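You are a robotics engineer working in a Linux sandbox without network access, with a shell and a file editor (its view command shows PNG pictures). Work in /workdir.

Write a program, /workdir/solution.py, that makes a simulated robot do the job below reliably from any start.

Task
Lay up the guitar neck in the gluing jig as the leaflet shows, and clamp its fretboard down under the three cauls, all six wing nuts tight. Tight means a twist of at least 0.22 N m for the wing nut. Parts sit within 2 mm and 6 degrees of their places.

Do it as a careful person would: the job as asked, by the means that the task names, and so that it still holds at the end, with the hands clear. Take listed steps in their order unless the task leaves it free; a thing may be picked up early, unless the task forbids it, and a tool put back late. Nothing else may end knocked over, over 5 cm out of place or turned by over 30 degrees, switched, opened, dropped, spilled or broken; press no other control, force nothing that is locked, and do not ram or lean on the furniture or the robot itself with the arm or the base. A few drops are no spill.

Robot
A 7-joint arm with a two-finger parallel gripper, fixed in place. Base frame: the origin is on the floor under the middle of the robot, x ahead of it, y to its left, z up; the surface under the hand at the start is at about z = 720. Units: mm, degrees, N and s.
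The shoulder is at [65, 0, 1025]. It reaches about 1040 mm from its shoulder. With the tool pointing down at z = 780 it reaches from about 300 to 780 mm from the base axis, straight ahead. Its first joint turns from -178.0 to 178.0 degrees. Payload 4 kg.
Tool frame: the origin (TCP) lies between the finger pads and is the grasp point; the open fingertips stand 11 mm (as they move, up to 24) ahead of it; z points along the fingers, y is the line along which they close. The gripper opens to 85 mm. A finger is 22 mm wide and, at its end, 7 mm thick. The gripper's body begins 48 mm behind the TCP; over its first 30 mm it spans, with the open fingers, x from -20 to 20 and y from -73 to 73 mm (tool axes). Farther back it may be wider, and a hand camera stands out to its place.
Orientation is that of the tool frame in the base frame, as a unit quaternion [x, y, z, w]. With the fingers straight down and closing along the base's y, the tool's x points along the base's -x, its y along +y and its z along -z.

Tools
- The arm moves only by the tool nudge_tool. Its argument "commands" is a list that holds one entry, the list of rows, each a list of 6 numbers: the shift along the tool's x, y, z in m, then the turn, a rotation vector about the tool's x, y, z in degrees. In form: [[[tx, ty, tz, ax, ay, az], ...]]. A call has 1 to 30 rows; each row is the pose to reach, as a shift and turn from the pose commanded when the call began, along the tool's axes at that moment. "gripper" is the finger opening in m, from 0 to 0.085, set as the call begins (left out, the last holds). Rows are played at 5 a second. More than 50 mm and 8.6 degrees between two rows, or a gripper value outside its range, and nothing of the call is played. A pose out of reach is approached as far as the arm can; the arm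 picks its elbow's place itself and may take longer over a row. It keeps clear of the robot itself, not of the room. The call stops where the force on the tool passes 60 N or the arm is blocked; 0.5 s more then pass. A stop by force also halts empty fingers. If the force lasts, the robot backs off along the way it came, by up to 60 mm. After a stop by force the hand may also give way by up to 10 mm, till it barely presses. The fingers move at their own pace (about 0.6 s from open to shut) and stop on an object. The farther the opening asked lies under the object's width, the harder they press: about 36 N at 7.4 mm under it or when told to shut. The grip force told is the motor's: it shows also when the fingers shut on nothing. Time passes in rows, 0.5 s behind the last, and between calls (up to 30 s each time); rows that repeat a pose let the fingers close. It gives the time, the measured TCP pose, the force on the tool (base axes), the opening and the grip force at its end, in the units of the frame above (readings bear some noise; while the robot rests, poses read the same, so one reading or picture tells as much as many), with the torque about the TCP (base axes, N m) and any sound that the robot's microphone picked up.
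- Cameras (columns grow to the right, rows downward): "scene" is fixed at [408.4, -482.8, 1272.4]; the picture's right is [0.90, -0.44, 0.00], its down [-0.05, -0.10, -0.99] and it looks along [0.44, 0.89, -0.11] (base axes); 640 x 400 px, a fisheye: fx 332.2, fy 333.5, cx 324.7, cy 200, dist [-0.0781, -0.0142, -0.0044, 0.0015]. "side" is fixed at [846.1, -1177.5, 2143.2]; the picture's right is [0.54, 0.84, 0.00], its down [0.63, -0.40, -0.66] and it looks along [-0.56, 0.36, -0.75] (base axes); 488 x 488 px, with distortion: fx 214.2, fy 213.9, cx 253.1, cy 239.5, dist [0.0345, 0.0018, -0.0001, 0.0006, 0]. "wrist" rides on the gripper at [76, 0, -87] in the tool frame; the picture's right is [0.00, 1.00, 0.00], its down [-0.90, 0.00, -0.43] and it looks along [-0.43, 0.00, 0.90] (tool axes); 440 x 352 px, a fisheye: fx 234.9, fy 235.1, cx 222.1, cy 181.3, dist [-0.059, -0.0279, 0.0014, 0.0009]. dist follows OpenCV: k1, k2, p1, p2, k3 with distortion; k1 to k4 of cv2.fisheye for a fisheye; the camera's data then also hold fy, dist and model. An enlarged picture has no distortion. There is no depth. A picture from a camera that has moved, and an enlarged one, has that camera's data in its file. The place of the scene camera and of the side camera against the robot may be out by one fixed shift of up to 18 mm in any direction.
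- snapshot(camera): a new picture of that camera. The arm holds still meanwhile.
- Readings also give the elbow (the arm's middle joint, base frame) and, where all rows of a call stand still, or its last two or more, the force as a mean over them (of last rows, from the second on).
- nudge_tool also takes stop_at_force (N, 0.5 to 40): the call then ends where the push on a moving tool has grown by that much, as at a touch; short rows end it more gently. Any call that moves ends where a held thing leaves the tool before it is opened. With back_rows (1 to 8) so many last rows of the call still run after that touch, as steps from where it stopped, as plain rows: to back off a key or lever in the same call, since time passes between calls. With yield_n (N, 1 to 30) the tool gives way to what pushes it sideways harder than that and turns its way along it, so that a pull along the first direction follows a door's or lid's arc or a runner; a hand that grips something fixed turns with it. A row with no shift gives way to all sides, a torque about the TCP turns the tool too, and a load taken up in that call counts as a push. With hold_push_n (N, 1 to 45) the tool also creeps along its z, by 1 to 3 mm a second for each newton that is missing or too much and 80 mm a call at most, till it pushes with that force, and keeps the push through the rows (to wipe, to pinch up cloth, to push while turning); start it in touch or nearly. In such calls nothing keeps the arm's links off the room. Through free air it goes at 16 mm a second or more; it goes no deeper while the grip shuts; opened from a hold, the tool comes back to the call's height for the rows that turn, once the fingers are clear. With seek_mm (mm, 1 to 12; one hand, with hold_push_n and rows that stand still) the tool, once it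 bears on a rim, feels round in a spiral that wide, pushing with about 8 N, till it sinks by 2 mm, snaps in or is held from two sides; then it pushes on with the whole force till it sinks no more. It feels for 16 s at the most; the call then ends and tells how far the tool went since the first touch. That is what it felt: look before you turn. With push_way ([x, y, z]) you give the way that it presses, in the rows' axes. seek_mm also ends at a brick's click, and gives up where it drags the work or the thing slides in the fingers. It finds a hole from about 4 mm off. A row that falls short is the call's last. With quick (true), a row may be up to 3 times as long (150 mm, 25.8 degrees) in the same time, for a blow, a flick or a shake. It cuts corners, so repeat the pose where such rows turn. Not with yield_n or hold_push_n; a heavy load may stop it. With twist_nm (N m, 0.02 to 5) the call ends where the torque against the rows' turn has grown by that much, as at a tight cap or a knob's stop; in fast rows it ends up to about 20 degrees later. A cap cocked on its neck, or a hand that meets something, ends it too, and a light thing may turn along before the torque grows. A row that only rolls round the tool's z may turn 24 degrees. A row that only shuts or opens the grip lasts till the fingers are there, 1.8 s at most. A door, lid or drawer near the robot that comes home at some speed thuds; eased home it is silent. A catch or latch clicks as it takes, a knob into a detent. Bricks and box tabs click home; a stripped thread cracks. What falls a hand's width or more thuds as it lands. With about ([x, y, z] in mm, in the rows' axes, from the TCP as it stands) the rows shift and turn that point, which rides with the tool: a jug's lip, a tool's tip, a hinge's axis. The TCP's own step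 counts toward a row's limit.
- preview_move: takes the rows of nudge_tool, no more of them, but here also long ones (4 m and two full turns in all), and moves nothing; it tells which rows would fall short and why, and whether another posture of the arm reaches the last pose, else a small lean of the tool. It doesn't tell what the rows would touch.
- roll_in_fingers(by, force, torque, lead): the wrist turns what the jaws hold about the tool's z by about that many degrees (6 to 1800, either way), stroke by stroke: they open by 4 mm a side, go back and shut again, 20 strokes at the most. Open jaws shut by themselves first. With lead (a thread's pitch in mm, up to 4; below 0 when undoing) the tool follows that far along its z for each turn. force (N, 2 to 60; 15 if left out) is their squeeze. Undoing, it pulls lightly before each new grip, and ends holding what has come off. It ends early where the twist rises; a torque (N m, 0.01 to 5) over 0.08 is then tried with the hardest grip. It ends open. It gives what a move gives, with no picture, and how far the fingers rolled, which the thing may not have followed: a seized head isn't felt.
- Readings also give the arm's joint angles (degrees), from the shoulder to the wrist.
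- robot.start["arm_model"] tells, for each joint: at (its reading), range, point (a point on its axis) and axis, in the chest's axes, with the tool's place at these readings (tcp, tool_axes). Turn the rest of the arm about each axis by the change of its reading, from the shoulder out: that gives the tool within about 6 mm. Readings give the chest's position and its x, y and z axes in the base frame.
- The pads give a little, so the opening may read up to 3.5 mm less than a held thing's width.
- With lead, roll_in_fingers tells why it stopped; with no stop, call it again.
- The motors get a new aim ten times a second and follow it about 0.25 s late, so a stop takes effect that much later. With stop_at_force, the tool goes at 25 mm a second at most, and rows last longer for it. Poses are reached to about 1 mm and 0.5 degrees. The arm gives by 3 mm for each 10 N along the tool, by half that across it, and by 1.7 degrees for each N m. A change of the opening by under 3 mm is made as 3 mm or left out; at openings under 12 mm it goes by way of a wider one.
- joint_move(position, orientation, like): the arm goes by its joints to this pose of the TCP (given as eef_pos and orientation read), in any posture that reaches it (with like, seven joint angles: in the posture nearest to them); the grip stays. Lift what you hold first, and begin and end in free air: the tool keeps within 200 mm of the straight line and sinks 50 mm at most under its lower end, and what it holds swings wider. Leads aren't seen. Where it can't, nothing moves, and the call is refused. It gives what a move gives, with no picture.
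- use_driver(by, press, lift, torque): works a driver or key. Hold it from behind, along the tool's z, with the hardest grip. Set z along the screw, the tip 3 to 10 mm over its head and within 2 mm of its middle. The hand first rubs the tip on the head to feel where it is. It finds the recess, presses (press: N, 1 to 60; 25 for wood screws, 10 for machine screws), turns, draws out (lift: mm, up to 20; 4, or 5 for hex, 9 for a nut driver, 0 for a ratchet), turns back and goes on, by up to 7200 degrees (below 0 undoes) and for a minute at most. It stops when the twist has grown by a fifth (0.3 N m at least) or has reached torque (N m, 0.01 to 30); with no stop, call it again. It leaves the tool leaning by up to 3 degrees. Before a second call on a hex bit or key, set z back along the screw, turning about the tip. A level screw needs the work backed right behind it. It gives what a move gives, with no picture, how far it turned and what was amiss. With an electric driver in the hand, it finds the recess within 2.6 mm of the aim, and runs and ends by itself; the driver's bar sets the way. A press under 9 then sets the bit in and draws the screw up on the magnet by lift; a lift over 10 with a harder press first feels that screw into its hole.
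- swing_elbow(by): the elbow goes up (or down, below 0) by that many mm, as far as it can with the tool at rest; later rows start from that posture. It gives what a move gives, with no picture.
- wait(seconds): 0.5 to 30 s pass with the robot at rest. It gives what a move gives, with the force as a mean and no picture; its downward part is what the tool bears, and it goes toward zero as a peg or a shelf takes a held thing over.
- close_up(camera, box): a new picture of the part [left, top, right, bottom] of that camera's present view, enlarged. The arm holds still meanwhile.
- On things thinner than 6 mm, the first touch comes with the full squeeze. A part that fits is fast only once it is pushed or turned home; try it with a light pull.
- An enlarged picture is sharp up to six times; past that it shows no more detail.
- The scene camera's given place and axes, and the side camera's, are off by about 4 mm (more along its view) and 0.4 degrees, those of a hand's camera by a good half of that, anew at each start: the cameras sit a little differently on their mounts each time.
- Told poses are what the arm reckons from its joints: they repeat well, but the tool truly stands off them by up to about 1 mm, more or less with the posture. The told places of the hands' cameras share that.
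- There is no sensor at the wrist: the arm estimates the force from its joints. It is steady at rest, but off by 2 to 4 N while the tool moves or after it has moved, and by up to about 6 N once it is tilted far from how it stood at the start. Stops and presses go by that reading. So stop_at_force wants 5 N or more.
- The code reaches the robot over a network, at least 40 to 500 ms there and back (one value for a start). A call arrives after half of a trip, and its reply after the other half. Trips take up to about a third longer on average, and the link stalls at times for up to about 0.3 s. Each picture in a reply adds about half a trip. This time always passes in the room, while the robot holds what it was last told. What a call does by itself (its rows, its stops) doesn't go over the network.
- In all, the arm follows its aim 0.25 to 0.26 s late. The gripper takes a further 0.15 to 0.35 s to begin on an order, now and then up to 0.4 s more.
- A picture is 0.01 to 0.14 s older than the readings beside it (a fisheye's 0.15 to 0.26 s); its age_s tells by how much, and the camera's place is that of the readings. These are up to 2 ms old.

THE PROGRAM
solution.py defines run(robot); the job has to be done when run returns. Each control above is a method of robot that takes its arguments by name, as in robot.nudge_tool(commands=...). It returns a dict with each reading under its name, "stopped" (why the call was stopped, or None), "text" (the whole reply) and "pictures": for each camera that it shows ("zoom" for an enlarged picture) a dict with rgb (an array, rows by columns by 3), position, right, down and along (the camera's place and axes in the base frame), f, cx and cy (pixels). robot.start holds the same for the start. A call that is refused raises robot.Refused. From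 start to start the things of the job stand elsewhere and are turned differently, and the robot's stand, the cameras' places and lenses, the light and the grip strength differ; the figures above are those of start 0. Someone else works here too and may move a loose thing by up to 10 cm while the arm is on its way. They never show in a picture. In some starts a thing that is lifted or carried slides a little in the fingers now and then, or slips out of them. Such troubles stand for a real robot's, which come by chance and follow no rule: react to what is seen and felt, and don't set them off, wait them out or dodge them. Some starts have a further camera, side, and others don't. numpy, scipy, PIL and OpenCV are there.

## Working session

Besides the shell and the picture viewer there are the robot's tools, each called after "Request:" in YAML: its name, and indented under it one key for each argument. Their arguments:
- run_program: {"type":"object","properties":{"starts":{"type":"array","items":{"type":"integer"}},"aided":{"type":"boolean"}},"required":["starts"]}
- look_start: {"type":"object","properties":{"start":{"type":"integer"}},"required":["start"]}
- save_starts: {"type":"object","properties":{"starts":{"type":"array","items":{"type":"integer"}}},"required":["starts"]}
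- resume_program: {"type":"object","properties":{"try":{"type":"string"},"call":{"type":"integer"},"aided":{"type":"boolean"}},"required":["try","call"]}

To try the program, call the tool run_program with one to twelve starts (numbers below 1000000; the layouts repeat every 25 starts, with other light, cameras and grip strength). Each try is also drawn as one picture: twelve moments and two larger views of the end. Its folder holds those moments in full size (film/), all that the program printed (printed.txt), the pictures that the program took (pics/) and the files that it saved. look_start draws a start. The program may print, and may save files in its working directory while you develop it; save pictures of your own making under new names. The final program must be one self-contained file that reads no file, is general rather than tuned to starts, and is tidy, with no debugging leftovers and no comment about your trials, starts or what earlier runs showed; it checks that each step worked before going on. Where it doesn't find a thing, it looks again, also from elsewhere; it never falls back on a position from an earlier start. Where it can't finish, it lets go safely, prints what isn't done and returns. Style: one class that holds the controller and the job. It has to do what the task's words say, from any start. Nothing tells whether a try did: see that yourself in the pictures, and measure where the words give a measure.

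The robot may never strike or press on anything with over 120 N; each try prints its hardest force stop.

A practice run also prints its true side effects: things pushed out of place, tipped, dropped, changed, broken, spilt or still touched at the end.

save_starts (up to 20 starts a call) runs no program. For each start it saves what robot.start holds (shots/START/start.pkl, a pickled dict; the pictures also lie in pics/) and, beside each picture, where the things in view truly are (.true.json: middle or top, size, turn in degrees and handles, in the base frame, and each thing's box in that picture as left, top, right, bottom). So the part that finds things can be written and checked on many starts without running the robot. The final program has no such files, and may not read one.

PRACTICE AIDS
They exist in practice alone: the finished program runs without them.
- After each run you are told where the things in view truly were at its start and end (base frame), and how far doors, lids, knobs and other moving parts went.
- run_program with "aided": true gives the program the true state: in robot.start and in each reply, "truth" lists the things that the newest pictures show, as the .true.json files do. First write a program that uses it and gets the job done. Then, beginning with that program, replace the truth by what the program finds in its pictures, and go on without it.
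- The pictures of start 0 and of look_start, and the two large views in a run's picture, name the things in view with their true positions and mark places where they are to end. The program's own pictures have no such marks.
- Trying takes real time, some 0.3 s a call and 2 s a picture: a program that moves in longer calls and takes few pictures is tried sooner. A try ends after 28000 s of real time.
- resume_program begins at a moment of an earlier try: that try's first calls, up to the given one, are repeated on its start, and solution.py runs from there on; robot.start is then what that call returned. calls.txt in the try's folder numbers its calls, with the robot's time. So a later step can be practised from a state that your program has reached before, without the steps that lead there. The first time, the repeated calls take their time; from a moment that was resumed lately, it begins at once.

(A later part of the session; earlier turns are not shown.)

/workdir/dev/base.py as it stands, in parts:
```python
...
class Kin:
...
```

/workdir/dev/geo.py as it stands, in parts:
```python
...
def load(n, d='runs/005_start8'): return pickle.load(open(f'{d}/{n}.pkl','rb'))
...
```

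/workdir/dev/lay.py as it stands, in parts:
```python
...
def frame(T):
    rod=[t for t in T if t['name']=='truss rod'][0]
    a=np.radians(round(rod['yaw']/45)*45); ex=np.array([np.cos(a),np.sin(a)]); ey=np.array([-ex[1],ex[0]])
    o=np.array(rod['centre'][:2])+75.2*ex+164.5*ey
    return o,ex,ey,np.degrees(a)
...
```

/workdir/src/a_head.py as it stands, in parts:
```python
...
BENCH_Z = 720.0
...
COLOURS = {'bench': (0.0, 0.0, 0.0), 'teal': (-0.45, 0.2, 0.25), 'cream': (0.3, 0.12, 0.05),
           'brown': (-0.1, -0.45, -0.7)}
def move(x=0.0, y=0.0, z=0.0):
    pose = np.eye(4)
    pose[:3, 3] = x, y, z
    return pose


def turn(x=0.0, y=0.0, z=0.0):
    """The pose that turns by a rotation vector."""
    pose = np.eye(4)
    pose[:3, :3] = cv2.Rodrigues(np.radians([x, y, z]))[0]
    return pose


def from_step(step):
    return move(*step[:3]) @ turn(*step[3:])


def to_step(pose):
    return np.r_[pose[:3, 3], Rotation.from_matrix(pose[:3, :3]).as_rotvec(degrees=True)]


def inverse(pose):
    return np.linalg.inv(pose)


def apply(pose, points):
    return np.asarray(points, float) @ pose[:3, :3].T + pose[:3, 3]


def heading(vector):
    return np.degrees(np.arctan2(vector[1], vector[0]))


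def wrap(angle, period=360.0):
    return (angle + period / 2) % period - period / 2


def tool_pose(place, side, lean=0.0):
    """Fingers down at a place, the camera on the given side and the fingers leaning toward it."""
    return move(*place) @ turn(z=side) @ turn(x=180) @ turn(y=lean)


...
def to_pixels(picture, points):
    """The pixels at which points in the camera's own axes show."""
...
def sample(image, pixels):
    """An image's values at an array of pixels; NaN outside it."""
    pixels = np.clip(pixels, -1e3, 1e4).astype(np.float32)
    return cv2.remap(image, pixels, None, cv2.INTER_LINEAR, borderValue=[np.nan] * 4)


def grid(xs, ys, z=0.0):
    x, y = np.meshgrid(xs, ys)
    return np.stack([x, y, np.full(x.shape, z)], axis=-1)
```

```bash
cd /workdir && cat > src/c_arm.py <<'E'
class Trouble(Exception):
    """A step did not work and has to be tried afresh."""


class NeckJob:
    """The controller and the job."""

    def __init__(self, robot):
        self.robot = robot
        model = robot.start['arm_model']
        joints = np.array(model['point'])
        self.shoulder = joints[1] + robot.start['chest position']
        self.links = np.linalg.norm([joints[3] - joints[1], joints[5] - joints[3], model['tcp'] - joints[5]], axis=1)
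        self.frame = move(z=BENCH_Z)
        self.mount_error = np.eye(4)
        self.lens = robot.start['pictures']['wrist']
        self.note(robot.start)
        self.mount = inverse(self.measured) @ camera_pose(self.lens)
        self.reset_aim()
        self.bench_colour = None
        self.parts = []
        self.held = None

    # ------------------------------------------------------------------ moving

    @property
    def tool(self):
        return inverse(self.frame) @ self.measured

    @property
    def aim(self):
        return inverse(self.frame) @ self.commanded

    def note(self, reply):
        self.reply = reply
        self.measured = move(*reply['eef_pos'])
        self.measured[:3, :3] = Rotation.from_quat(reply['orientation']).as_matrix()
        self.gap = reply['finger_gap']

    def reset_aim(self):
        self.commanded = self.measured.copy()
        self.aim_doubt = np.diag([0.6] * 3 + [0.25] * 3) ** 2

    def play(self, poses, touching=False, **options):
        """Plays up to 30 poses as rows. Tells whether the call was stopped."""
        start = inverse(self.aim)
        rows = [list(to_step(start @ pose) * ([0.001] * 3 + [1] * 3)) for pose in poses]
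        self.note(self.robot.nudge_tool(commands=[rows], **options))
        if self.reply['stopped']:
            self.reset_aim()
        else:
            self.follow_aim(start @ poses[-1], touching)
        return bool(self.reply['stopped'])

    def follow_aim(self, step, touching):
        """Rows count from the commanded pose, which is never told: a Kalman filter keeps track of it."""
        self.commanded = self.commanded @ step
        back = step[:3, :3].T
        carry = np.kron(np.eye(2), back)
        carry[:3, 3:] = back @ np.cross(step[:3, 3], np.eye(3)) * np.pi / 180
        length = np.linalg.norm(step[:3, 3])
        self.aim_doubt = carry @ self.aim_doubt @ carry.T + np.diag([0.05 + length / 1000] * 3 + [0.02] * 3) ** 2
        if touching:
            return
        miss = to_step(inverse(self.commanded) @ self.measured)
        if np.linalg.norm(miss[:3]) > 8 or np.linalg.norm(miss[3:]) > 3:
            self.reset_aim()
            return
        noise = np.diag([0.3 + length / 400] * 3 + [0.12 + length / 2000] * 3) ** 2
        gain = self.aim_doubt @ np.linalg.inv(self.aim_doubt + noise)
        self.commanded = self.commanded @ from_step(gain @ miss)
        self.aim_doubt = self.aim_doubt - gain @ self.aim_doubt

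    def posture(self, pose):
        """The arm's stretch and its three wrist angles at a pose, with the elbow up."""
        tool = self.frame @ pose
        upper, fore, hand = self.links
        wrist = tool[:3, 3] - hand * tool[:3, 2] - self.shoulder
        stretch = np.linalg.norm(wrist)
        droop = np.arccos(np.clip((stretch ** 2 + fore ** 2 - upper ** 2) / (2 * stretch * fore), -1, 1))
        forearm = turn(z=heading(wrist)) @ turn(y=np.degrees(droop - np.arcsin(wrist[2] / stretch)))
        x, y, z = (forearm[:3, :3].T @ tool[:3, :3]).T
        hinge = np.array([0, -z[2], z[1]])
        return stretch, heading((-z[2], z[1])), np.degrees(np.arccos(z[0])), heading((-hinge @ y, hinge @ x))

    def strain(self, pose):
        """Near 0 for an easy pose, over 1 for one that the arm should not be sent to."""
        stretch, swivel, bend, roll = self.posture(pose)
        return max((stretch - 600) / (sum(self.links[:2]) - 612), (380 - stretch) / 80, (abs(swivel) - 40) / 90,
                   (bend - 90) / 22, (45 - bend) / 27, (abs(roll) - 100) / 58, 0)

    def outward(self, place):
        """The direction from the shoulder to a place."""
        return heading(np.array(place[:2]) - apply(inverse(self.frame), self.shoulder)[:2])

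    def path(self, start, goal, pace=45.0):
        """Poses along the straight line to a goal. The hand turns the way that the last joint allows."""
        sides, leans, rolls = [], [], []
        for pose in (start, goal):
            axis = np.cross([0, 0, -1], pose[:3, 2])
            lean = axis * np.degrees(np.arcsin(min(np.linalg.norm(axis), 1))) / (np.linalg.norm(axis) + 1e-9)
            side = heading((turn(*-lean) @ pose)[:3, 0])
            roll = self.posture(pose)[3] + self.outward(pose[:3, 3])
            sides.append(side)
            rolls.append(roll)
            leans.append(apply(turn(z=-side), lean))
        swing = rolls[1] - rolls[0] - 360 * np.round((self.outward(goal[:3, 3]) - self.outward(start[:3, 3])) / 360)
        swing += wrap(sides[1] - sides[0] - swing)
        shift, tip = goal[:3, 3] - start[:3, 3], leans[1] - leans[0]
        count = int(np.ceil(max(np.linalg.norm(shift) / pace, (abs(swing) + np.linalg.norm(tip)) / 8, 1)))
        return [move(*start[:3, 3] + shift * part) @ turn(z=sides[0] + swing * part) @ turn(*leans[0] + tip * part)
                @ turn(x=180) for part in np.arange(1, count + 1) / count]

    def run_rows(self, poses, **options):
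        """Plays any number of poses. Tells whether a call was stopped."""
        for first in range(0, len(poses), 30):
            chunk = poses[first:first + 30]
            joint = self.path(self.aim, chunk[0])[:-1] if first else []
            if joint and self.play(joint, **options) or self.play(chunk, **options):
                return True
        return False

    def line(self, goal, pace=45.0, rest=1, **options):
        """Moves straight to a goal. Tells whether the move was stopped."""
        return self.run_rows(self.path(self.aim, goal, pace) + [goal] * rest, **options)

    def travel(self, goal, **options):
        """Goes to a goal over everything on the bench."""
        start = self.aim
        pace = 25.0 if self.held else 45.0
        height = max(min(start[2, 3], goal[2, 3]), 135)
        stops = [start]
        if np.linalg.norm((start - goal)[:2, 3]) > 15 or np.linalg.norm(to_step(inverse(start) @ goal)[3:]) > 10:
            stops += [move(z=height - pose[2, 3]) @ pose for pose in (start, goal) if pose[2, 3] < height]
        stops.append(goal)
        poses = [pose for a, b in zip(stops, stops[1:]) for pose in self.path(a, b, pace)]
        if self.run_rows(poses + [goal] * 2, **options):
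            raise Trouble('the arm was stopped on its way')
        for _ in range(3):
            miss = to_step(inverse(goal) @ self.tool)
            if np.linalg.norm(miss[:3]) < 1.5 and np.linalg.norm(miss[3:]) < 0.7:
                return
            self.line(goal, rest=2)
        raise Trouble('the arm did not reach its goal')

    def set_fingers(self, opening):
        self.play([self.aim], touching=True, gripper=opening / 1000)

    # ------------------------------------------------------------------ taking pictures

    def camera(self, view):
        return inverse(self.frame) @ view.told @ self.mount_error

    def pixels(self, view, points):
        return to_pixels(view.picture, apply(inverse(self.camera(view)), points))

    def shoot(self, target=None, size=None):
        """A wrist picture: the whole one, or an enlarged one of a square round a target."""
        if target is None:
            picture = self.robot.snapshot(camera='wrist')['pictures']['wrist']
        else:
            seen = apply(inverse(self.tool @ self.mount @ self.mount_error), target)
            height, width = self.lens['rgb'].shape[:2]
            half = np.clip(self.lens['f'] * size / 2 / np.linalg.norm(seen), 37, height / 2 - 1)
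            middle = np.clip(to_pixels(self.lens, seen), half, [width - half, height - half])
            box = [int(edge) for edge in np.r_[middle - half, middle + half]]
            picture = self.robot.close_up(camera='wrist', box=box)['pictures']['zoom']
        smooth = cv2.GaussianBlur(picture['rgb'].astype(np.float32), (0, 0), 0.8)
        return SimpleNamespace(picture=picture, told=camera_pose(picture), log=np.log(smooth + 8))

    def view_pose(self, target, distance, side, lean=0.0, slant=0.0):
        """The tool's pose with the camera at a distance from a target, its view slanting toward its side."""
        pose = tool_pose((0, 0, 0), side, lean)
        eye = target - distance * tool_pose((0, 0, 0), side, slant)[:3, 2]
        return move(*eye - apply(pose, self.mount[:3, 3])) @ pose

    def look(self, target, size, distance, side=None, lean=10.0, slant=0.0):
        """Looks down at a square round a target, more from the side where the arm's reach asks for it."""
        target = np.array(target, float)
        out = self.outward(target)
        side = out if side is None else side
        poses = [self.view_pose(target, distance, out + wrap(side - out) * share, lean + more + extra, slant + more)
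                 for more in (0, 8, 16, 24, 32, -10, -20) for share in (1, 0.7, 0.4, 0) for extra in (0, 15)]
        self.travel(min(poses, key=lambda pose: max(self.strain(pose), 0.9)), gripper=0.085)
        return self.shoot(target, size)

E
cat >> src/a_head.py <<'E'


def camera_pose(picture):
    pose = move(*picture['position'])
    pose[:3, :3] = Rotation.from_matrix(np.c_[picture['right'], picture['down'], picture['along']]).as_matrix()
    return pose


E
cat > src/d_jig.py <<'E'
    # ------------------------------------------------------------------ finding the jig

    def match_jig(self, view):
        """The jig's best rough pose in a wide picture, and how well it matches."""
        step = 4.0
        corner = self.camera(view)[:2, 3] - 800
        ground = grid(*(corner + np.arange(0, 1600, step)[:, None]).T, 35)
        top = sample(view.log, self.pixels(view, ground))
        teal = cv2.blur(np.nan_to_num(top[..., 1:].min(axis=-1) - top[..., 0]), (7, 7))[::2, ::2]
        anchors = ground[::2, ::2].reshape(-1, 3)[np.argsort(-teal.ravel())[:500], :2]
        along = np.arange(-215, 235, 15.0)
        patches = [('teal', grid([-375, -360, -345, -305, -290, -275], [-24, -8, 8, 24])),
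                   ('cream', grid(along, [-20, 0, 20])), ('brown', grid(along, [-44, 44])),
                   ('brown', grid([-398], [-40, -20, 0, 20, 40])), ('bench', grid(np.arange(-390, 250, 30.0), [-78, 78])),
                   ('bench', grid([-440, -425, 270, 285], [-40, -20, 0, 20, 40]))]
        points = np.vstack([patch.reshape(-1, 3) for _, patch in patches]) + [310, 0, 0]
        wanted = np.vstack([np.tile(COLOURS[name], (patch.size // 3, 1)) for name, patch in patches])
        wanted = wanted - wanted.mean(axis=0)
        wanted -= 0.6 * wanted.mean(axis=-1, keepdims=True)
        best = -1.0, None
        for yaw in range(0, 360, 2):
            seen = sample(top, (apply(turn(z=yaw), points)[:, :2] + anchors[:, None] - corner) / step)
            inside = np.isfinite(seen)
            seen = np.nan_to_num(seen)
            seen = (seen - seen.sum(axis=1, keepdims=True) / (inside.sum(axis=1, keepdims=True) + 1e-6)) * inside
            seen -= 0.6 * seen.mean(axis=-1, keepdims=True)
            match = (seen * wanted).sum(axis=(1, 2)) / np.sqrt((seen ** 2).sum(axis=(1, 2)) * (wanted ** 2).sum() + 1e-9)
            if match.max() > best[0]:
                best = match.max(), move(*anchors[match.argmax()]) @ turn(z=yaw) @ move(x=310)
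        return best

    def find_jig(self):
        """Looks over the bench from high up until the jig shows."""
        start = self.outward(self.tool[:3, 3])
        found = []
        for swing in (0, -35, 35, -70, 70):
            side = start + swing
            self.travel(tool_pose(apply(turn(z=side), (450, 0, 420)) + [self.shoulder[0], 0, 0], side, 25), gripper=0.085)
            found.append(self.match_jig(self.shoot()))
            match, pose = max(found, key=lambda item: item[0])
            if match > 0.75:
                break
        if match < 0.55:
            raise Trouble('the jig was not found')
        self.frame = self.frame @ pose

E
cat > dev/harness.py <<'E'


# ---------------- development harness ----------------
import pickle, time, traceback, json
def things(o):
    t = o.get('truth') or []
    return t['things'] if isinstance(t, dict) else t
class Spy:
    def __init__(s, robot):
        s.r = robot; s.start = robot.start; s.Refused = robot.Refused; s.truth = things(robot.start); s.n = 0; s.log = open('moves.txt', 'w')
    def __getattr__(s, name):
        f = getattr(s.r, name)
        def call(**kw):
            o = f(**kw); s.n += 1
            if 'truth' in o and o.get('pictures'): s.truth = things(o)
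            extra = [l[:160] for l in o['text'].split('\n') if l.split(':')[0] not in ('clock','eef_pos','orientation','wrist_force','ft_torque','finger_gap','grip_force','joint angles','elbow','chest position','chest axes') and not l.startswith('joints allow') and not l.startswith('truth')]
            k = {a: (len(b[0]) if a == 'commands' else b) for a, b in kw.items()}
            if 'eef_pos' in o:
                s.clock = o['clock']; J = getattr(s, 'job', None)
                p = np.round(apply(inverse(J.frame), o['eef_pos']), 1).tolist() if J else o['eef_pos']
                print(s.n, o['clock'], name, k, 'p', p, 'F', o['wrist_force'], 'T', o['ft_torque'], 'gap', o['finger_gap'], o['grip_force'], np.round(o['joint angles']).astype(int).tolist(), o['stopped'], extra, file=s.log, flush=True)
            else: print(s.n, name, k, file=s.log, flush=True)
            return o
        return call
def true_parts(job, truth, name=None):
    out = []
    for t in truth:
        if name is None or t['name'] == name:
            out.append((t['name'], apply(inverse(job.frame), t['centre']), wrap(t['yaw'] - heading(job.frame[:3, 0])), t['tilt']))
    return out
E
cat > dev/exp_data.py <<'E'
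def run(robot):
    spy = Spy(robot); job = NeckJob(spy); spy.job = job; data = {}
    def keep(name, v): data[name] = dict(picture=v.picture, truth=spy.truth, tool=job.measured)
    m = job.match_jig
    def mj(v):
        r = m(v); print('match', round(r[0], 2)); keep(f'over{len(data)}', v); return r
    job.match_jig = mj
    try:
        job.find_jig(); data['frame'] = job.frame; allt = list(spy.truth)
        print('rod', true_parts(job, spy.truth, 'truss rod'))
        for k, (x, y) in enumerate([(290, -10), (10, -10), (-250, -10), (-510, -10), (-510, -200), (-250, -200), (10, -200), (290, -200)]):
            keep(f'sur{k}', job.look((x, y, 10), 310, 330, side=90)); allt += spy.truth
        for k, (x, side, lean, dist) in enumerate([(190, 90, 10, 260), (190, 0, 0, 170), (190, 180, 20, 170), (0, 90, 0, 170), (-195, 180, 0, 170), (-195, 0, 20, 170), (-195, 90, 10, 260)]):
            keep(f'cal{k}', job.look((x, 0, 40), 130, dist, side=side, lean=lean))
        seen = []
        for name, p, yaw, tilt in sorted(true_parts(job, allt), key=lambda t: t[1][0]):
            if name not in ('wing nut', 'bone nut', 'cork-faced caul') or any(n == name and np.linalg.norm(p - q) < 3 for n, q in seen): continue
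            seen.append((name, p)); size = 160 if 'caul' in name else 80
            keep(f'{name[:4]}{len(seen)}a', job.look(p, size, 220 if 'caul' in name else 190))
            if name != 'cork-faced caul': keep(f'{name[:4]}{len(seen)}b', job.look(p, size, 190, side=job.outward(p) + 60, lean=25, slant=25))
    except Exception: traceback.print_exc(file=__import__('sys').stdout)
    pickle.dump(data, open('data.pkl', 'wb')); print('clock', spy.clock)
E
cat > dev/build.sh <<'E'
#!/bin/bash
# build.sh [experiment]  -> solution.py
cd /workdir
if [ -z "$1" ]; then cat src/*.py > solution.py; else cat src/*.py dev/harness.py dev/$1.py > solution.py; fi
python3 -m py_compile solution.py && wc -l solution.py
E
chmod +x dev/build.sh; dev/build.sh exp_data
cat > dev/t2.py <<'E'
import pickle,sys; sys.path.insert(0,'/workdir'); sys.path.insert(0,'/workdir/dev')
from solution import *
from base import Kin
s=pickle.load(open('/workdir/shots/0/start.pkl','rb'))
j=NeckJob(SimpleNamespace(start=s)); print(j.links,j.shoulder,j.mount.round(2)); K=Kin(s)
print(j.posture(j.tool), s['joint angles'])
for p,side,lean in [((500,100,50),30,0),((500,100,50),120,30),((450,100,30),100,60),((450,100,30),-80,60),((700,100,30),0,-30)]:
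    T=tool_pose(p,side,lean); B=j.frame@T; print(np.round(j.posture(T)), j.strain(T), np.round(K.best(B[:3,3],B[:3,:3])) if K.best(B[:3,3],B[:3,:3]) is not None else None)
a=tool_pose((500,100,50),130,0); b=tool_pose((400,-200,150),-130,30)
P=j.path(a,b); print(len(P),[round(j.posture(p)[3]) for p in P], np.abs(P[-1]-b).max(), max(np.linalg.norm(to_step(inverse(x)@y)[3:]) for x,y in zip(P,P[1:])))
E
python3 dev/t2.py
```

```text
389 solution.py
[420.78557485 314.42910171 309.50003231] [6.5600e+01 1.0000e-01 1.0247e+03] [[ -0.    -0.9   -0.43  76.3 ]
 [  1.    -0.    -0.     0.7 ]
 [ -0.    -0.43   0.9  -86.5 ]
 [  0.     0.     0.     1.  ]]
(np.float64(540.9933442535646), np.float64(0.0), np.float64(71.08434642268205), np.float64(86.6636073891562)) [91.3, 22.6, -1.8, 86.4, 0.7, 71.0, 86.8]
[449.  -0.  33.  17.] 0.44672259584413426 [ 10.  41.  -4. 105.   4.  34.  14.]
[513.  29.  58. 144.] 0.7644855258934425 [-12.  52. -14.  91. -17.  55. 134.]
[476.  53.  69. 166.] 1.1379456455240808 [-50.  79. -49.  98.  -2.  48. 122.]
[ 511.  -46.   74. -163.] 1.0796364141448274 [  74.   75.   45.   94.    5.   58. -126.]
[795.   4. 119.  -8.] 1.5864674389228066 None
37 [113, 108, 104, 100, 96, 92, 88, 85, 81, 77, 73, 69, 64, 60, 54, 48, 40, 30, 15, -5, -30, -54, -72, -84, -93, -100, -106, -111, -115, -118, -122, -125, -128, -131, -133, -136, -139] 9.068997774974719e-10 7.073591643798869
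```

Request:
run_program:
  starts: [0,1,2,3,4,5,6,7,8,9,10,11]
  aided: true

```text
start 0: the program ran to its end; ended at 123 s after 66 calls; force stops 0; side effects: none; picture: runs/012_start0/film.png
truly, at the start (base frame, mm): truss rod middle [316.0, 358.0, 733.0], turned -45.0 degrees; carbon strip middle [340.0, 382.0, 733.0], turned -45.0 degrees; carbon strip middle [364.0, 407.0, 733.0], turned -45.0 degrees; slotted fretboard middle [277.0, 319.0, 731.0], turned -45.0 degrees; bone nut middle [574.0, 91.0, 726.0], turned -114.0 degrees; cork-faced caul middle [554.0, 14.0, 729.0], turned 42.0 degrees; cork-faced caul middle [536.0, 155.0, 729.0], turned -26.0 degrees; cork-faced caul middle [668.0, 133.0, 729.0], turned 85.0 degrees; wing nut middle [216.0, 589.0, 727.0], turned -43.0 degrees; wing nut middle [186.0, 574.0, 727.0], turned -74.0 degrees; wing nut middle [9.0, 744.0, 727.0], turned -24.0 degrees; wing nut middle [48.0, 678.0, 727.0], turned -17.0 degrees; wing nut middle [-15.0, 605.0, 727.0], turned -32.0 degrees; wing nut middle [137.0, 751.0, 727.0], turned 84.0 degrees
truly, at the end (base frame, mm): truss rod middle [316.0, 358.0, 733.0], turned -45.0 degrees; carbon strip middle [340.0, 382.0, 733.0], turned -45.0 degrees; carbon strip middle [364.0, 407.0, 733.0], turned -45.0 degrees; slotted fretboard middle [277.0, 319.0, 731.0], turned -45.0 degrees; bone nut middle [574.0, 91.0, 726.0], turned -114.0 degrees; cork-faced caul middle [554.0, 14.0, 729.0], turned 42.0 degrees; cork-faced caul middle [536.0, 155.0, 729.0], turned -26.0 degrees; cork-faced caul middle [668.0, 133.0, 729.0], turned 85.0 degrees; wing nut middle [216.0, 589.0, 727.0], turned -43.0 degrees; wing nut middle [186.0, 574.0, 727.0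], turned -74.0 degrees; wing nut middle [9.0, 744.0, 727.0], turned -24.0 degrees; wing nut middle [48.0, 678.0, 727.0], turned -17.0 degrees; wing nut middle [-15.0, 605.0, 727.0], turned -32.0 degrees
truly, parts that move: tool box lid turns from 0 (shut) to 105 (open) degrees: -0 at the start, -0 to -0 on the way, -0 at the end
match 0.81
rod [('truss rod', array([ -73.20799075, -165.16596004,   13.        ]), np.float64(-0.9999999999999716), 0)]
clock 122.8

start 1: the program ran to its end; ended at 113 s after 66 calls; force stops 0; side effects: none; picture: runs/012_start1/film.png
truly, at the start (base frame, mm): truss rod middle [352.0, 394.0, 733.0], turned -45.0 degrees; carbon strip middle [376.0, 418.0, 733.0], turned -45.0 degrees; carbon strip middle [400.0, 442.0, 733.0], turned -45.0 degrees; slotted fretboard middle [312.0, 354.0, 731.0], turned -45.0 degrees; bone nut middle [545.0, 199.0, 726.0], turned 89.0 degrees; cork-faced caul middle [667.0, 92.0, 729.0], turned -44.0 degrees; cork-faced caul middle [575.0, 142.0, 729.0], turned 141.0 degrees; cork-faced caul middle [632.0, 126.0, 729.0], turned -49.0 degrees; wing nut middle [86.0, 553.0, 728.0], turned -146.0 degrees; wing nut middle [321.0, 541.0, 728.0], turned -57.0 degrees; wing nut middle [211.0, 802.0, 727.0], turned 9.0 degrees; wing nut middle [82.0, 715.0, 727.0], turned -61.0 degrees; wing nut middle [134.0, 627.0, 729.0], turned -20.0 degrees; wing nut middle [154.0, 716.0, 727.0], turned 176.0 degrees
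truly, at the end (base frame, mm): truss rod middle [352.0, 394.0, 733.0], turned -45.0 degrees; carbon strip middle [376.0, 418.0, 733.0], turned -45.0 degrees; carbon strip middle [400.0, 442.0, 733.0], turned -45.0 degrees; slotted fretboard middle [312.0, 354.0, 731.0], turned -45.0 degrees; bone nut middle [545.0, 199.0, 726.0], turned 89.0 degrees; cork-faced caul middle [667.0, 92.0, 729.0], turned -44.0 degrees; cork-faced caul middle [575.0, 142.0, 729.0], turned 141.0 degrees; cork-faced caul middle [632.0, 126.0, 729.0], turned -49.0 degrees; wing nut middle [86.0, 553.0, 728.0], turned -146.0 degrees; wing nut middle [321.0, 541.0, 728.0], turned -57.0 degrees; wing nut middle [211.0, 802.0, 727.0], turned 9.0 degrees; wing nut middle [82.0, 715.0, 727.0], turned -61.0 degrees; wing nut middle [134.0, 627.0, 729.0], turned -20.0 degrees; wing nut middle [154.0, 716.0, 727.0], turned 176.0 degrees
truly, parts that move: tool box lid turns from 0 (shut) to 105 (open) degrees: -0 at the start, -0 to -0 on the way, -0 at the end
match 0.9
rod [('truss rod', array([ -54.34935086, -165.69340843,   13.        ]), np.float64(1.0), 0)]
clock 113.1

start 2: the program ran to its end; ended at 122 s after 66 calls; force stops 0; side effects: none; picture: runs/012_start2/film.png
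truly, at the start (base frame, mm): truss rod middle [281.0, 394.0, 733.0], turned -45.0 degrees; carbon strip middle [305.0, 418.0, 733.0], turned -45.0 degrees; carbon strip middle [329.0, 442.0, 733.0], turned -45.0 degrees; slotted fretboard middle [241.0, 354.0, 731.0], turned -45.0 degrees; bone nut middle [542.0, 137.0, 726.0], turned 142.0 degrees; cork-faced caul middle [466.0, 209.0, 729.0], turned 128.0 degrees; cork-faced caul middle [494.0, 166.0, 729.0], turned -50.0 degrees; cork-faced caul middle [735.0, 274.0, 729.0], turned -99.0 degrees; wing nut middle [-79.0, 738.0, 727.0], turned 168.0 degrees; wing nut middle [155.0, 609.0, 727.0], turned 28.0 degrees; wing nut middle [129.0, 668.0, 727.0], turned 2.0 degrees; wing nut middle [98.0, 588.0, 727.0], turned 153.0 degrees; wing nut middle [-14.0, 702.0, 727.0], turned -148.0 degrees; wing nut middle [89.0, 763.0, 727.0], turned -99.0 degrees
truly, at the end (base frame, mm): truss rod middle [281.0, 394.0, 733.0], turned -45.0 degrees; carbon strip middle [305.0, 418.0, 733.0], turned -45.0 degrees; carbon strip middle [329.0, 442.0, 733.0], turned -45.0 degrees; slotted fretboard middle [241.0, 354.0, 731.0], turned -45.0 degrees; bone nut middle [542.0, 137.0, 726.0], turned 142.0 degrees; cork-faced caul middle [466.0, 209.0, 729.0], turned 128.0 degrees; cork-faced caul middle [494.0, 166.0, 729.0], turned -50.0 degrees; cork-faced caul middle [735.0, 274.0, 729.0], turned -99.0 degrees; wing nut middle [-79.0, 738.0, 727.0], turned 168.0 degrees; wing nut middle [155.0, 609.0, 727.0], turned 28.0 degrees; wing nut middle [129.0, 668.0, 727.0], turned 2.0 degrees; wing nut middle [98.0, 588.0, 727.0], turned 153.0 degrees; wing nut middle [-14.0, 702.0, 727.0], turned -148.0 degrees; wing nut middle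 [89.0, 763.0, 727.0], turned -99.0 degrees; leaflet middle [565.0, 616.0, 853.0], turned -46.0 degrees
truly, parts that move: tool box lid turns from 0 (shut) to 105 (open) degrees: -0 at the start, -0 to -0 on the way, -0 at the end
match 0.87
rod [('truss rod', array([ -75.26939474, -165.76647114,   13.        ]), np.float64(-0.9999999999999716), 0)]
clock 121.3

start 3: the program ran to its end; ended at 61 s after 34 calls; force stops 0; side effects: none; picture: runs/012_start3/film.png
truly, at the start (base frame, mm): truss rod middle [477.0, 180.0, 733.0], turned -90.0 degrees; carbon strip middle [511.0, 180.0, 733.0], turned -90.0 degrees; carbon strip middle [545.0, 180.0, 733.0], turned -90.0 degrees; slotted fretboard middle [421.0, 180.0, 731.0], turned -90.0 degrees; bone nut middle [579.0, -186.0, 726.0], turned 22.0 degrees; cork-faced caul middle [473.0, -111.0, 729.0], turned -73.0 degrees; cork-faced caul middle [385.0, -151.0, 729.0], turned 1.0 degrees; cork-faced caul middle [487.0, -247.0, 729.0], turned 59.0 degrees; wing nut middle [559.0, 503.0, 727.0], turned 33.0 degrees; wing nut middle [402.0, 505.0, 729.0], turned -138.0 degrees; wing nut middle [625.0, 594.0, 727.0], turned 105.0 degrees; wing nut middle [418.0, 439.0, 726.0], turned -33.0 degrees; wing nut middle [537.0, 423.0, 727.0], turned 47.0 degrees; wing nut middle [553.0, 627.0, 727.0], turned -63.0 degrees
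truly, at the end (base frame, mm): truss rod middle [477.0, 180.0, 733.0], turned -90.0 degrees; carbon strip middle [511.0, 180.0, 733.0], turned -90.0 degrees; carbon strip middle [545.0, 180.0, 733.0], turned -90.0 degrees; slotted fretboard middle [421.0, 180.0, 731.0], turned -90.0 degrees; bone nut middle [579.0, -186.0, 726.0], turned 22.0 degrees; cork-faced caul middle [473.0, -111.0, 729.0], turned -73.0 degrees; cork-faced caul middle [385.0, -151.0, 729.0], turned 1.0 degrees; cork-faced caul middle [487.0, -247.0, 729.0], turned 59.0 degrees; wing nut middle [559.0, 503.0, 727.0], turned 33.0 degrees; wing nut middle [402.0, 505.0, 729.0], turned -138.0 degrees; wing nut middle [625.0, 594.0, 727.0], turned 105.0 degrees; wing nut middle [418.0, 439.0, 726.0], turned -33.0 degrees; wing nut middle [537.0, 423.0, 727.0], turned 47.0 degrees; wing nut middle [553.0, 627.0, 727.0], turned -63.0 degrees; leaflet middle [866.0, 191.0, 853.0], turned -96.0 degrees
match 0.58
match 0.91
rod [('truss rod', array([ -80.1, -153.5,   13. ]), np.float64(0.0), 0)]
Traceback (most recent call last):
  File "solution.py", line 381, in run
    keep(f'cal{k}', job.look((x, 0, 40), 130, dist, side=side, lean=lean))
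                    ~~~~~~~~^^^^^^^^^^^^^^^^^^^^^^^^^^^^^^^^^^^^^^^^^^^^^
  File "solution.py", line 289, in look
    self.travel(min(poses, key=lambda pose: max(self.strain(pose), 0.9)), gripper=0.085)
    ~~~~~~~~~~~^^^^^^^^^^^^^^^^^^^^^^^^^^^^^^^^^^^^^^^^^^^^^^^^^^^^^^^^^^^^^^^^^^^^^^^^^
  File "solution.py", line 249, in travel
    raise Trouble('the arm did not reach its goal')
<run_path>.Trouble: the arm did not reach its goal
clock 61.2

start 4: the program ran to its end; ended at 70 s after 36 calls; force stops 0; side effects: none; picture: runs/012_start4/film.png
truly, at the start (base frame, mm): truss rod middle [427.0, 80.0, 733.0], turned -90.0 degrees; carbon strip middle [461.0, 80.0, 733.0], turned -90.0 degrees; carbon strip middle [495.0, 80.0, 733.0], turned -90.0 degrees; slotted fretboard middle [371.0, 80.0, 731.0], turned -90.0 degrees; bone nut middle [304.0, -70.0, 726.0], turned -174.0 degrees; cork-faced caul middle [444.0, -190.0, 729.0], turned -100.0 degrees; cork-faced caul middle [672.0, -303.0, 729.0], turned 113.0 degrees; cork-faced caul middle [477.0, -332.0, 729.0], turned 143.0 degrees; wing nut middle [357.0, 472.0, 727.0], turned -168.0 degrees; wing nut middle [570.0, 468.0, 727.0], turned -109.0 degrees; wing nut middle [313.0, 280.0, 727.0], turned -79.0 degrees; wing nut middle [494.0, 415.0, 727.0], turned -99.0 degrees; wing nut middle [388.0, 526.0, 727.0], turned 156.0 degrees; wing nut middle [462.0, 526.0, 727.0], turned -104.0 degrees
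truly, at the end (base frame, mm): truss rod middle [427.0, 80.0, 733.0], turned -90.0 degrees; carbon strip middle [461.0, 80.0, 733.0], turned -90.0 degrees; carbon strip middle [495.0, 80.0, 733.0], turned -90.0 degrees; slotted fretboard middle [371.0, 80.0, 731.0], turned -90.0 degrees; bone nut middle [304.0, -70.0, 726.0], turned -174.0 degrees; cork-faced caul middle [444.0, -190.0, 729.0], turned -100.0 degrees; cork-faced caul middle [672.0, -303.0, 729.0], turned 113.0 degrees; cork-faced caul middle [477.0, -332.0, 729.0], turned 143.0 degrees; wing nut middle [357.0, 472.0, 727.0], turned -168.0 degrees; wing nut middle [570.0, 468.0, 727.0], turned -109.0 degrees; wing nut middle [313.0, 280.0, 727.0], turned -79.0 degrees; wing nut middle [494.0, 415.0, 727.0], turned -99.0 degrees; wing nut middle [388.0, 526.0, 727.0], turned 156.0 degrees; wing nut middle [462.0, 526.0, 727.0], turned -104.0 degrees; leaflet middle [812.0, 82.0, 853.0], turned -101.0 degrees
match 0.44
match 0.9
rod [('truss rod', array([ -74.9, -158.1,   13. ]), np.float64(0.0), 0)]
Traceback (most recent call last):
  File "solution.py", line 381, in run
    keep(f'cal{k}', job.look((x, 0, 40), 130, dist, side=side, lean=lean))
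                    ~~~~~~~~^^^^^^^^^^^^^^^^^^^^^^^^^^^^^^^^^^^^^^^^^^^^^
  File "solution.py", line 289, in look
    self.travel(min(poses, key=lambda pose: max(self.strain(pose), 0.9)), gripper=0.085)
    ~~~~~~~~~~~^^^^^^^^^^^^^^^^^^^^^^^^^^^^^^^^^^^^^^^^^^^^^^^^^^^^^^^^^^^^^^^^^^^^^^^^^
  File "solution.py", line 249, in travel
    raise Trouble('the arm did not reach its goal')
<run_path>.Trouble: the arm did not reach its goal
clock 69.8

start 5: the program ran to its end; ended at 120 s after 66 calls; force stops 0; side effects: none; picture: runs/012_start5/film.png
truly, at the start (base frame, mm): truss rod middle [493.0, 252.0, 733.0], turned -45.0 degrees; carbon strip middle [517.0, 276.0, 733.0], turned -45.0 degrees; carbon strip middle [541.0, 300.0, 733.0], turned -45.0 degrees; slotted fretboard middle [453.0, 213.0, 731.0], turned -45.0 degrees; bone nut middle [757.0, -25.0, 726.0], turned -78.0 degrees; cork-faced caul middle [694.0, 46.0, 729.0], turned -45.0 degrees; cork-faced caul middle [710.0, 6.0, 729.0], turned -45.0 degrees; cork-faced caul middle [659.0, -69.0, 729.0], turned 43.0 degrees; wing nut middle [270.0, 524.0, 731.0], turned 122.0 degrees; wing nut middle [319.0, 638.0, 727.0], turned 96.0 degrees; wing nut middle [116.0, 503.0, 727.0], turned 45.0 degrees; wing nut middle [245.0, 579.0, 727.0], turned 117.0 degrees; wing nut middle [366.0, 458.0, 727.0], turned -169.0 degrees; wing nut middle [314.0, 556.0, 727.0], turned 69.0 degrees
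truly, at the end (base frame, mm): truss rod middle [493.0, 252.0, 733.0], turned -45.0 degrees; carbon strip middle [517.0, 276.0, 733.0], turned -45.0 degrees; carbon strip middle [541.0, 300.0, 733.0], turned -45.0 degrees; slotted fretboard middle [453.0, 213.0, 731.0], turned -45.0 degrees; bone nut middle [757.0, -25.0, 726.0], turned -78.0 degrees; cork-faced caul middle [694.0, 46.0, 729.0], turned -45.0 degrees; cork-faced caul middle [710.0, 6.0, 729.0], turned -45.0 degrees; cork-faced caul middle [659.0, -69.0, 729.0], turned 43.0 degrees; wing nut middle [270.0, 524.0, 731.0], turned 122.0 degrees; wing nut middle [319.0, 638.0, 727.0], turned 96.0 degrees; wing nut middle [116.0, 503.0, 727.0], turned 45.0 degrees; wing nut middle [245.0, 579.0, 727.0], turned 117.0 degrees; wing nut middle [366.0, 458.0, 727.0], turned -169.0 degrees; wing nut middle [314.0, 556.0, 727.0], turned 69.0 degrees; tool box lid middle [770.0, -345.0, 467.0], turned to -0.0 degrees (shut 0.0, open 105.0)
truly, parts that move: tool box lid turns from 0 (shut) to 105 (open) degrees: -0 at the start, -0 to -0 on the way, -0 at the end
match 0.94
rod [('truss rod', array([ -75.08257731, -160.96336389,   13.        ]), np.float64(1.0), 0)]
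clock 119.4

start 6: the program ran to its end; ended at 137 s after 66 calls; force stops 0; side effects: none; picture: runs/012_start6/film.png
truly, at the start (base frame, mm): truss rod middle [316.0, 359.0, 733.0], turned -45.0 degrees; carbon strip middle [340.0, 383.0, 733.0], turned -45.0 degrees; carbon strip middle [364.0, 407.0, 733.0], turned -45.0 degrees; slotted fretboard middle [276.0, 319.0, 731.0], turned -45.0 degrees; bone nut middle [594.0, -15.0, 726.0], turned -17.0 degrees; cork-faced caul middle [505.0, 61.0, 729.0], turned -179.0 degrees; cork-faced caul middle [587.0, 150.0, 729.0], turned -46.0 degrees; cork-faced caul middle [711.0, 146.0, 729.0], turned -96.0 degrees; wing nut middle [130.0, 568.0, 729.0], turned -92.0 degrees; wing nut middle [147.0, 774.0, 727.0], turned 109.0 degrees; wing nut middle [-5.0, 615.0, 727.0], turned 122.0 degrees; wing nut middle [89.0, 600.0, 728.0], turned 21.0 degrees; wing nut middle [46.0, 709.0, 727.0], turned 27.0 degrees; leaflet middle [608.0, 599.0, 853.0], turned -50.0 degrees
truly, at the end (base frame, mm): truss rod middle [316.0, 359.0, 733.0], turned -45.0 degrees; carbon strip middle [340.0, 383.0, 733.0], turned -45.0 degrees; carbon strip middle [364.0, 407.0, 733.0], turned -45.0 degrees; slotted fretboard middle [276.0, 319.0, 731.0], turned -45.0 degrees; bone nut middle [594.0, -15.0, 726.0], turned -17.0 degrees; cork-faced caul middle [505.0, 61.0, 729.0], turned -179.0 degrees; cork-faced caul middle [587.0, 150.0, 729.0], turned -46.0 degrees; cork-faced caul middle [711.0, 146.0, 729.0], turned -96.0 degrees; tool box lid middle [593.0, -239.0, 467.0], turned to -0.0 degrees (shut 0.0, open 105.0)
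truly, parts that move: tool box lid turns from 0 (shut) to 105 (open) degrees: -0 at the start, -0 to -0 on the way, -0 at the end; right tool box catch turns from 0 (shut) to 100 (open) degrees: -0 at the start, -0 to -0 on the way, -0 at the end
match 0.9
rod [('truss rod', array([ -75.17955055, -163.51102874,   13.        ]), np.float64(1.0), 0)]
clock 136.8

start 7: the program ran to its end; ended at 120 s after 66 calls; force stops 0; side effects: none; picture: runs/012_start7/film.png
truly, at the start (base frame, mm): truss rod middle [493.0, 182.0, 733.0], turned -45.0 degrees; carbon strip middle [517.0, 206.0, 733.0], turned -45.0 degrees; carbon strip middle [485.0, 30.0, 725.0], turned -42.0 degrees; slotted fretboard middle [453.0, 142.0, 731.0], turned -45.0 degrees; bone nut middle [868.0, -34.0, 726.0], turned 4.0 degrees; cork-faced caul middle [747.0, 30.0, 729.0], turned -143.0 degrees; cork-faced caul middle [710.0, -66.0, 729.0], turned -46.0 degrees; cork-faced caul middle [784.0, -97.0, 729.0], turned -45.0 degrees; wing nut middle [204.0, 318.0, 727.0], turned -106.0 degrees; wing nut middle [163.0, 539.0, 727.0], turned 37.0 degrees; wing nut middle [345.0, 414.0, 727.0], turned 55.0 degrees; wing nut middle [116.0, 508.0, 727.0], turned 36.0 degrees; wing nut middle [379.0, 609.0, 727.0], turned -107.0 degrees; wing nut middle [88.0, 434.0, 727.0], turned -28.0 degrees
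truly, at the end (base frame, mm): truss rod middle [493.0, 182.0, 733.0], turned -45.0 degrees; carbon strip middle [517.0, 206.0, 733.0], turned -45.0 degrees; carbon strip middle [485.0, 30.0, 725.0], turned -42.0 degrees; slotted fretboard middle [453.0, 142.0, 731.0], turned -45.0 degrees; bone nut middle [868.0, -34.0, 726.0], turned 4.0 degrees; cork-faced caul middle [747.0, 30.0, 729.0], turned -143.0 degrees; cork-faced caul middle [710.0, -66.0, 729.0], turned -46.0 degrees; cork-faced caul middle [784.0, -97.0, 729.0], turned -45.0 degrees; wing nut middle [204.0, 318.0, 727.0], turned -106.0 degrees; wing nut middle [163.0, 539.0, 727.0], turned 37.0 degrees; wing nut middle [345.0, 414.0, 727.0], turned 55.0 degrees; wing nut middle [116.0, 508.0, 727.0], turned 36.0 degrees; wing nut middle [379.0, 609.0, 727.0], turned -107.0 degrees; tool box lid middle [770.0, -416.0, 467.0], turned to -0.0 degrees (shut 0.0, open 105.0)
truly, parts that move: tool box lid turns from 0 (shut) to 105 (open) degrees: -0 at the start, -0 to -0 on the way, -0 at the end
match 0.92
rod [('truss rod', array([ -71.87516592, -162.39252875,   13.        ]), np.float64(1.0), 0)]
clock 119.3

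start 8: the program ran to its end; ended at 143 s after 66 calls; force stops 0; side effects: none; picture: runs/012_start8/film.png
truly, at the start (base frame, mm): truss rod middle [477.0, 130.0, 733.0], turned -90.0 degrees; carbon strip middle [511.0, 130.0, 733.0], turned -90.0 degrees; carbon strip middle [545.0, 130.0, 733.0], turned -90.0 degrees; slotted fretboard middle [421.0, 130.0, 731.0], turned -90.0 degrees; bone nut middle [572.0, 78.0, 726.0], turned 167.0 degrees; cork-faced caul middle [500.0, -170.0, 729.0], turned 77.0 degrees; cork-faced caul middle [426.0, -280.0, 729.0], turned -169.0 degrees; cork-faced caul middle [568.0, -270.0, 729.0], turned 78.0 degrees; wing nut middle [527.0, 357.0, 727.0], turned 47.0 degrees; wing nut middle [398.0, 443.0, 727.0], turned 93.0 degrees; wing nut middle [574.0, 593.0, 727.0], turned -78.0 degrees; wing nut middle [516.0, 562.0, 727.0], turned -17.0 degrees; wing nut middle [353.0, 374.0, 727.0], turned 93.0 degrees; wing nut middle [590.0, 496.0, 727.0], turned -132.0 degrees
truly, at the end (base frame, mm): truss rod middle [477.0, 130.0, 733.0], turned -90.0 degrees; carbon strip middle [511.0, 130.0, 733.0], turned -90.0 degrees; carbon strip middle [545.0, 130.0, 733.0], turned -90.0 degrees; slotted fretboard middle [421.0, 130.0, 731.0], turned -90.0 degrees; bone nut middle [572.0, 78.0, 726.0], turned 167.0 degrees; cork-faced caul middle [500.0, -170.0, 729.0], turned 77.0 degrees; cork-faced caul middle [426.0, -280.0, 729.0], turned -169.0 degrees; cork-faced caul middle [568.0, -270.0, 729.0], turned 78.0 degrees; wing nut middle [527.0, 357.0, 727.0], turned 47.0 degrees; wing nut middle [398.0, 443.0, 727.0], turned 93.0 degrees
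match 0.91
rod [('truss rod', array([ -69.6, -165.1,   13. ]), np.float64(0.0), 0)]
clock 142.2

start 9: the program ran to its end; ended at 66 s after 32 calls; force stops 0; side effects: none; picture: runs/012_start9/film.png
truly, at the start (base frame, mm): truss rod middle [477.0, 180.0, 733.0], turned -90.0 degrees; carbon strip middle [511.0, 180.0, 733.0], turned -90.0 degrees; carbon strip middle [545.0, 180.0, 733.0], turned -90.0 degrees; slotted fretboard middle [421.0, 180.0, 731.0], turned -90.0 degrees; bone nut middle [399.0, -147.0, 726.0], turned -165.0 degrees; cork-faced caul middle [496.0, -93.0, 729.0], turned -104.0 degrees; cork-faced caul middle [488.0, -190.0, 729.0], turned -111.0 degrees; cork-faced caul middle [519.0, -272.0, 729.0], turned 106.0 degrees; wing nut middle [470.0, 643.0, 727.0], turned -164.0 degrees; wing nut middle [559.0, 483.0, 727.0], turned 159.0 degrees; wing nut middle [423.0, 487.0, 728.0], turned 75.0 degrees; wing nut middle [348.0, 420.0, 727.0], turned -67.0 degrees; wing nut middle [386.0, 601.0, 727.0], turned -130.0 degrees; wing nut middle [621.0, 593.0, 727.0], turned 127.0 degrees
truly, at the end (base frame, mm): truss rod middle [477.0, 180.0, 733.0], turned -90.0 degrees; carbon strip middle [511.0, 180.0, 733.0], turned -90.0 degrees; carbon strip middle [545.0, 180.0, 733.0], turned -90.0 degrees; slotted fretboard middle [421.0, 180.0, 731.0], turned -90.0 degrees; bone nut middle [399.0, -147.0, 726.0], turned -165.0 degrees; cork-faced caul middle [496.0, -93.0, 729.0], turned -104.0 degrees; cork-faced caul middle [488.0, -190.0, 729.0], turned -111.0 degrees; cork-faced caul middle [519.0, -272.0, 729.0], turned 106.0 degrees; wing nut middle [470.0, 643.0, 727.0], turned -164.0 degrees;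 wing nut middle [559.0, 483.0, 727.0], turned 159.0 degrees; wing nut middle [423.0, 487.0, 728.0], turned 75.0 degrees; wing nut middle [348.0, 420.0, 727.0], turned -67.0 degrees; wing nut middle [386.0, 601.0, 727.0], turned -130.0 degrees; wing nut middle [621.0, 593.0, 727.0], turned 127.0 degrees; leaflet middle [837.0, 91.0, 853.0], turned -87.0 degrees
match 0.85
rod [('truss rod', array([ -74.9, -156. ,   13. ]), np.float64(0.0), 0)]
Traceback (most recent call last):
  File "solution.py", line 381, in run
    keep(f'cal{k}', job.look((x, 0, 40), 130, dist, side=side, lean=lean))
                    ~~~~~~~~^^^^^^^^^^^^^^^^^^^^^^^^^^^^^^^^^^^^^^^^^^^^^
  File "solution.py", line 289, in look
    self.travel(min(poses, key=lambda pose: max(self.strain(pose), 0.9)), gripper=0.085)
    ~~~~~~~~~~~^^^^^^^^^^^^^^^^^^^^^^^^^^^^^^^^^^^^^^^^^^^^^^^^^^^^^^^^^^^^^^^^^^^^^^^^^
  File "solution.py", line 249, in travel
    raise Trouble('the arm did not reach its goal')
<run_path>.Trouble: the arm did not reach its goal
clock 66.0

start 10: the program ran to its end; ended at 132 s after 67 calls; force stops 0; side effects: none; picture: runs/012_start10/film.png
truly, at the start (base frame, mm): truss rod middle [316.0, 429.0, 733.0], turned -45.0 degrees; carbon strip middle [340.0, 453.0, 733.0], turned -45.0 degrees; carbon strip middle [364.0, 477.0, 733.0], turned -45.0 degrees; slotted fretboard middle [277.0, 390.0, 731.0], turned -45.0 degrees; bone nut middle [614.0, 227.0, 726.0], turned 18.0 degrees; cork-faced caul middle [494.0, 230.0, 729.0], turned -43.0 degrees; cork-faced caul middle [529.0, 161.0, 729.0], turned -41.0 degrees; cork-faced caul middle [621.0, 110.0, 729.0], turned 4.0 degrees; wing nut middle [101.0, 789.0, 727.0], turned 51.0 degrees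; wing nut middle [28.0, 798.0, 727.0], turned -35.0 degrees; wing nut middle [39.0, 563.0, 727.0], turned -8.0 degrees; wing nut middle [109.0, 656.0, 728.0], turned -86.0 degrees; wing nut middle [157.0, 710.0, 727.0], turned 13.0 degrees; wing nut middle [-12.0, 679.0, 727.0], turned -97.0 degrees
truly, at the end (base frame, mm): truss rod middle [316.0, 429.0, 733.0], turned -45.0 degrees; carbon strip middle [340.0, 453.0, 733.0], turned -45.0 degrees; carbon strip middle [364.0, 477.0, 733.0], turned -45.0 degrees; slotted fretboard middle [277.0, 390.0, 731.0], turned -45.0 degrees; bone nut middle [614.0, 227.0, 726.0], turned 18.0 degrees; cork-faced caul middle [494.0, 230.0, 729.0], turned -43.0 degrees; cork-faced caul middle [529.0, 161.0, 729.0], turned -41.0 degrees; cork-faced caul middle [621.0, 110.0, 729.0], turned 4.0 degrees; wing nut middle [39.0, 563.0, 727.0], turned -8.0 degrees; wing nut middle [109.0, 656.0, 728.0], turned -86.0 degrees; wing nut middle [-12.0, 679.0, 727.0], turned -97.0 degrees
truly, parts that move: tool box lid turns from 0 (shut) to 105 (open) degrees: -0 at the start, -0 to -0 on the way, -0 at the end
match 0.89
rod [('truss rod', array([ -65.50723786, -162.56426195,   13.        ]), np.float64(1.0), 0)]
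clock 131.7

start 11: the program ran to its end; ended at 124 s after 66 calls; force stops 0; side effects: none; picture: runs/012_start11/film.png
truly, at the start (base frame, mm): truss rod middle [477.0, 130.0, 733.0], turned -90.0 degrees; carbon strip middle [362.0, 398.0, 725.0], turned -89.0 degrees; carbon strip middle [545.0, 130.0, 733.0], turned -90.0 degrees; slotted fretboard middle [421.0, 130.0, 731.0], turned -90.0 degrees; bone nut middle [458.0, -300.0, 726.0], turned -176.0 degrees; cork-faced caul middle [471.0, -169.0, 729.0], turned -116.0 degrees; cork-faced caul middle [404.0, -290.0, 729.0], turned -169.0 degrees; cork-faced caul middle [558.0, -299.0, 729.0], turned 81.0 degrees; wing nut middle [562.0, 619.0, 727.0], turned -67.0 degrees; wing nut middle [487.0, 461.0, 729.0], turned 110.0 degrees; wing nut middle [541.0, 362.0, 727.0], turned -86.0 degrees; wing nut middle [702.0, 533.0, 727.0], turned -52.0 degrees; wing nut middle [408.0, 561.0, 727.0], turned -50.0 degrees; wing nut middle [425.0, 398.0, 727.0], turned 151.0 degrees
truly, at the end (base frame, mm): truss rod middle [477.0, 130.0, 733.0], turned -90.0 degrees; carbon strip middle [362.0, 398.0, 725.0], turned -89.0 degrees; carbon strip middle [545.0, 130.0, 733.0], turned -90.0 degrees; slotted fretboard middle [421.0, 130.0, 731.0], turned -90.0 degrees; bone nut middle [458.0, -300.0, 726.0], turned -176.0 degrees; cork-faced caul middle [471.0, -169.0, 729.0], turned -116.0 degrees; cork-faced caul middle [404.0, -290.0, 729.0], turned -169.0 degrees; cork-faced caul middle [558.0, -299.0, 729.0], turned 81.0 degrees; wing nut middle [562.0, 619.0, 727.0], turned -67.0 degrees; wing nut middle [487.0, 461.0, 729.0], turned 110.0 degrees; wing nut middle [541.0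, 362.0, 727.0], turned -86.0 degrees; wing nut middle [702.0, 533.0, 727.0], turned -52.0 degrees; wing nut middle [408.0, 561.0, 727.0], turned -50.0 degrees; wing nut middle [425.0, 398.0, 727.0], turned 151.0 degrees; tool box lid middle [250.0, -488.0, 467.0], turned to -0.0 degrees (shut 0.0, open 105.0)
truly, parts that move: tool box lid turns from 0 (shut) to 105 (open) degrees: -0 at the start, -0 to -0 on the way, -0 at the end
match 0.91
rod [('truss rod', array([ -77.2, -165. ,   13. ]), np.float64(0.0), 0)]
clock 123.3
```

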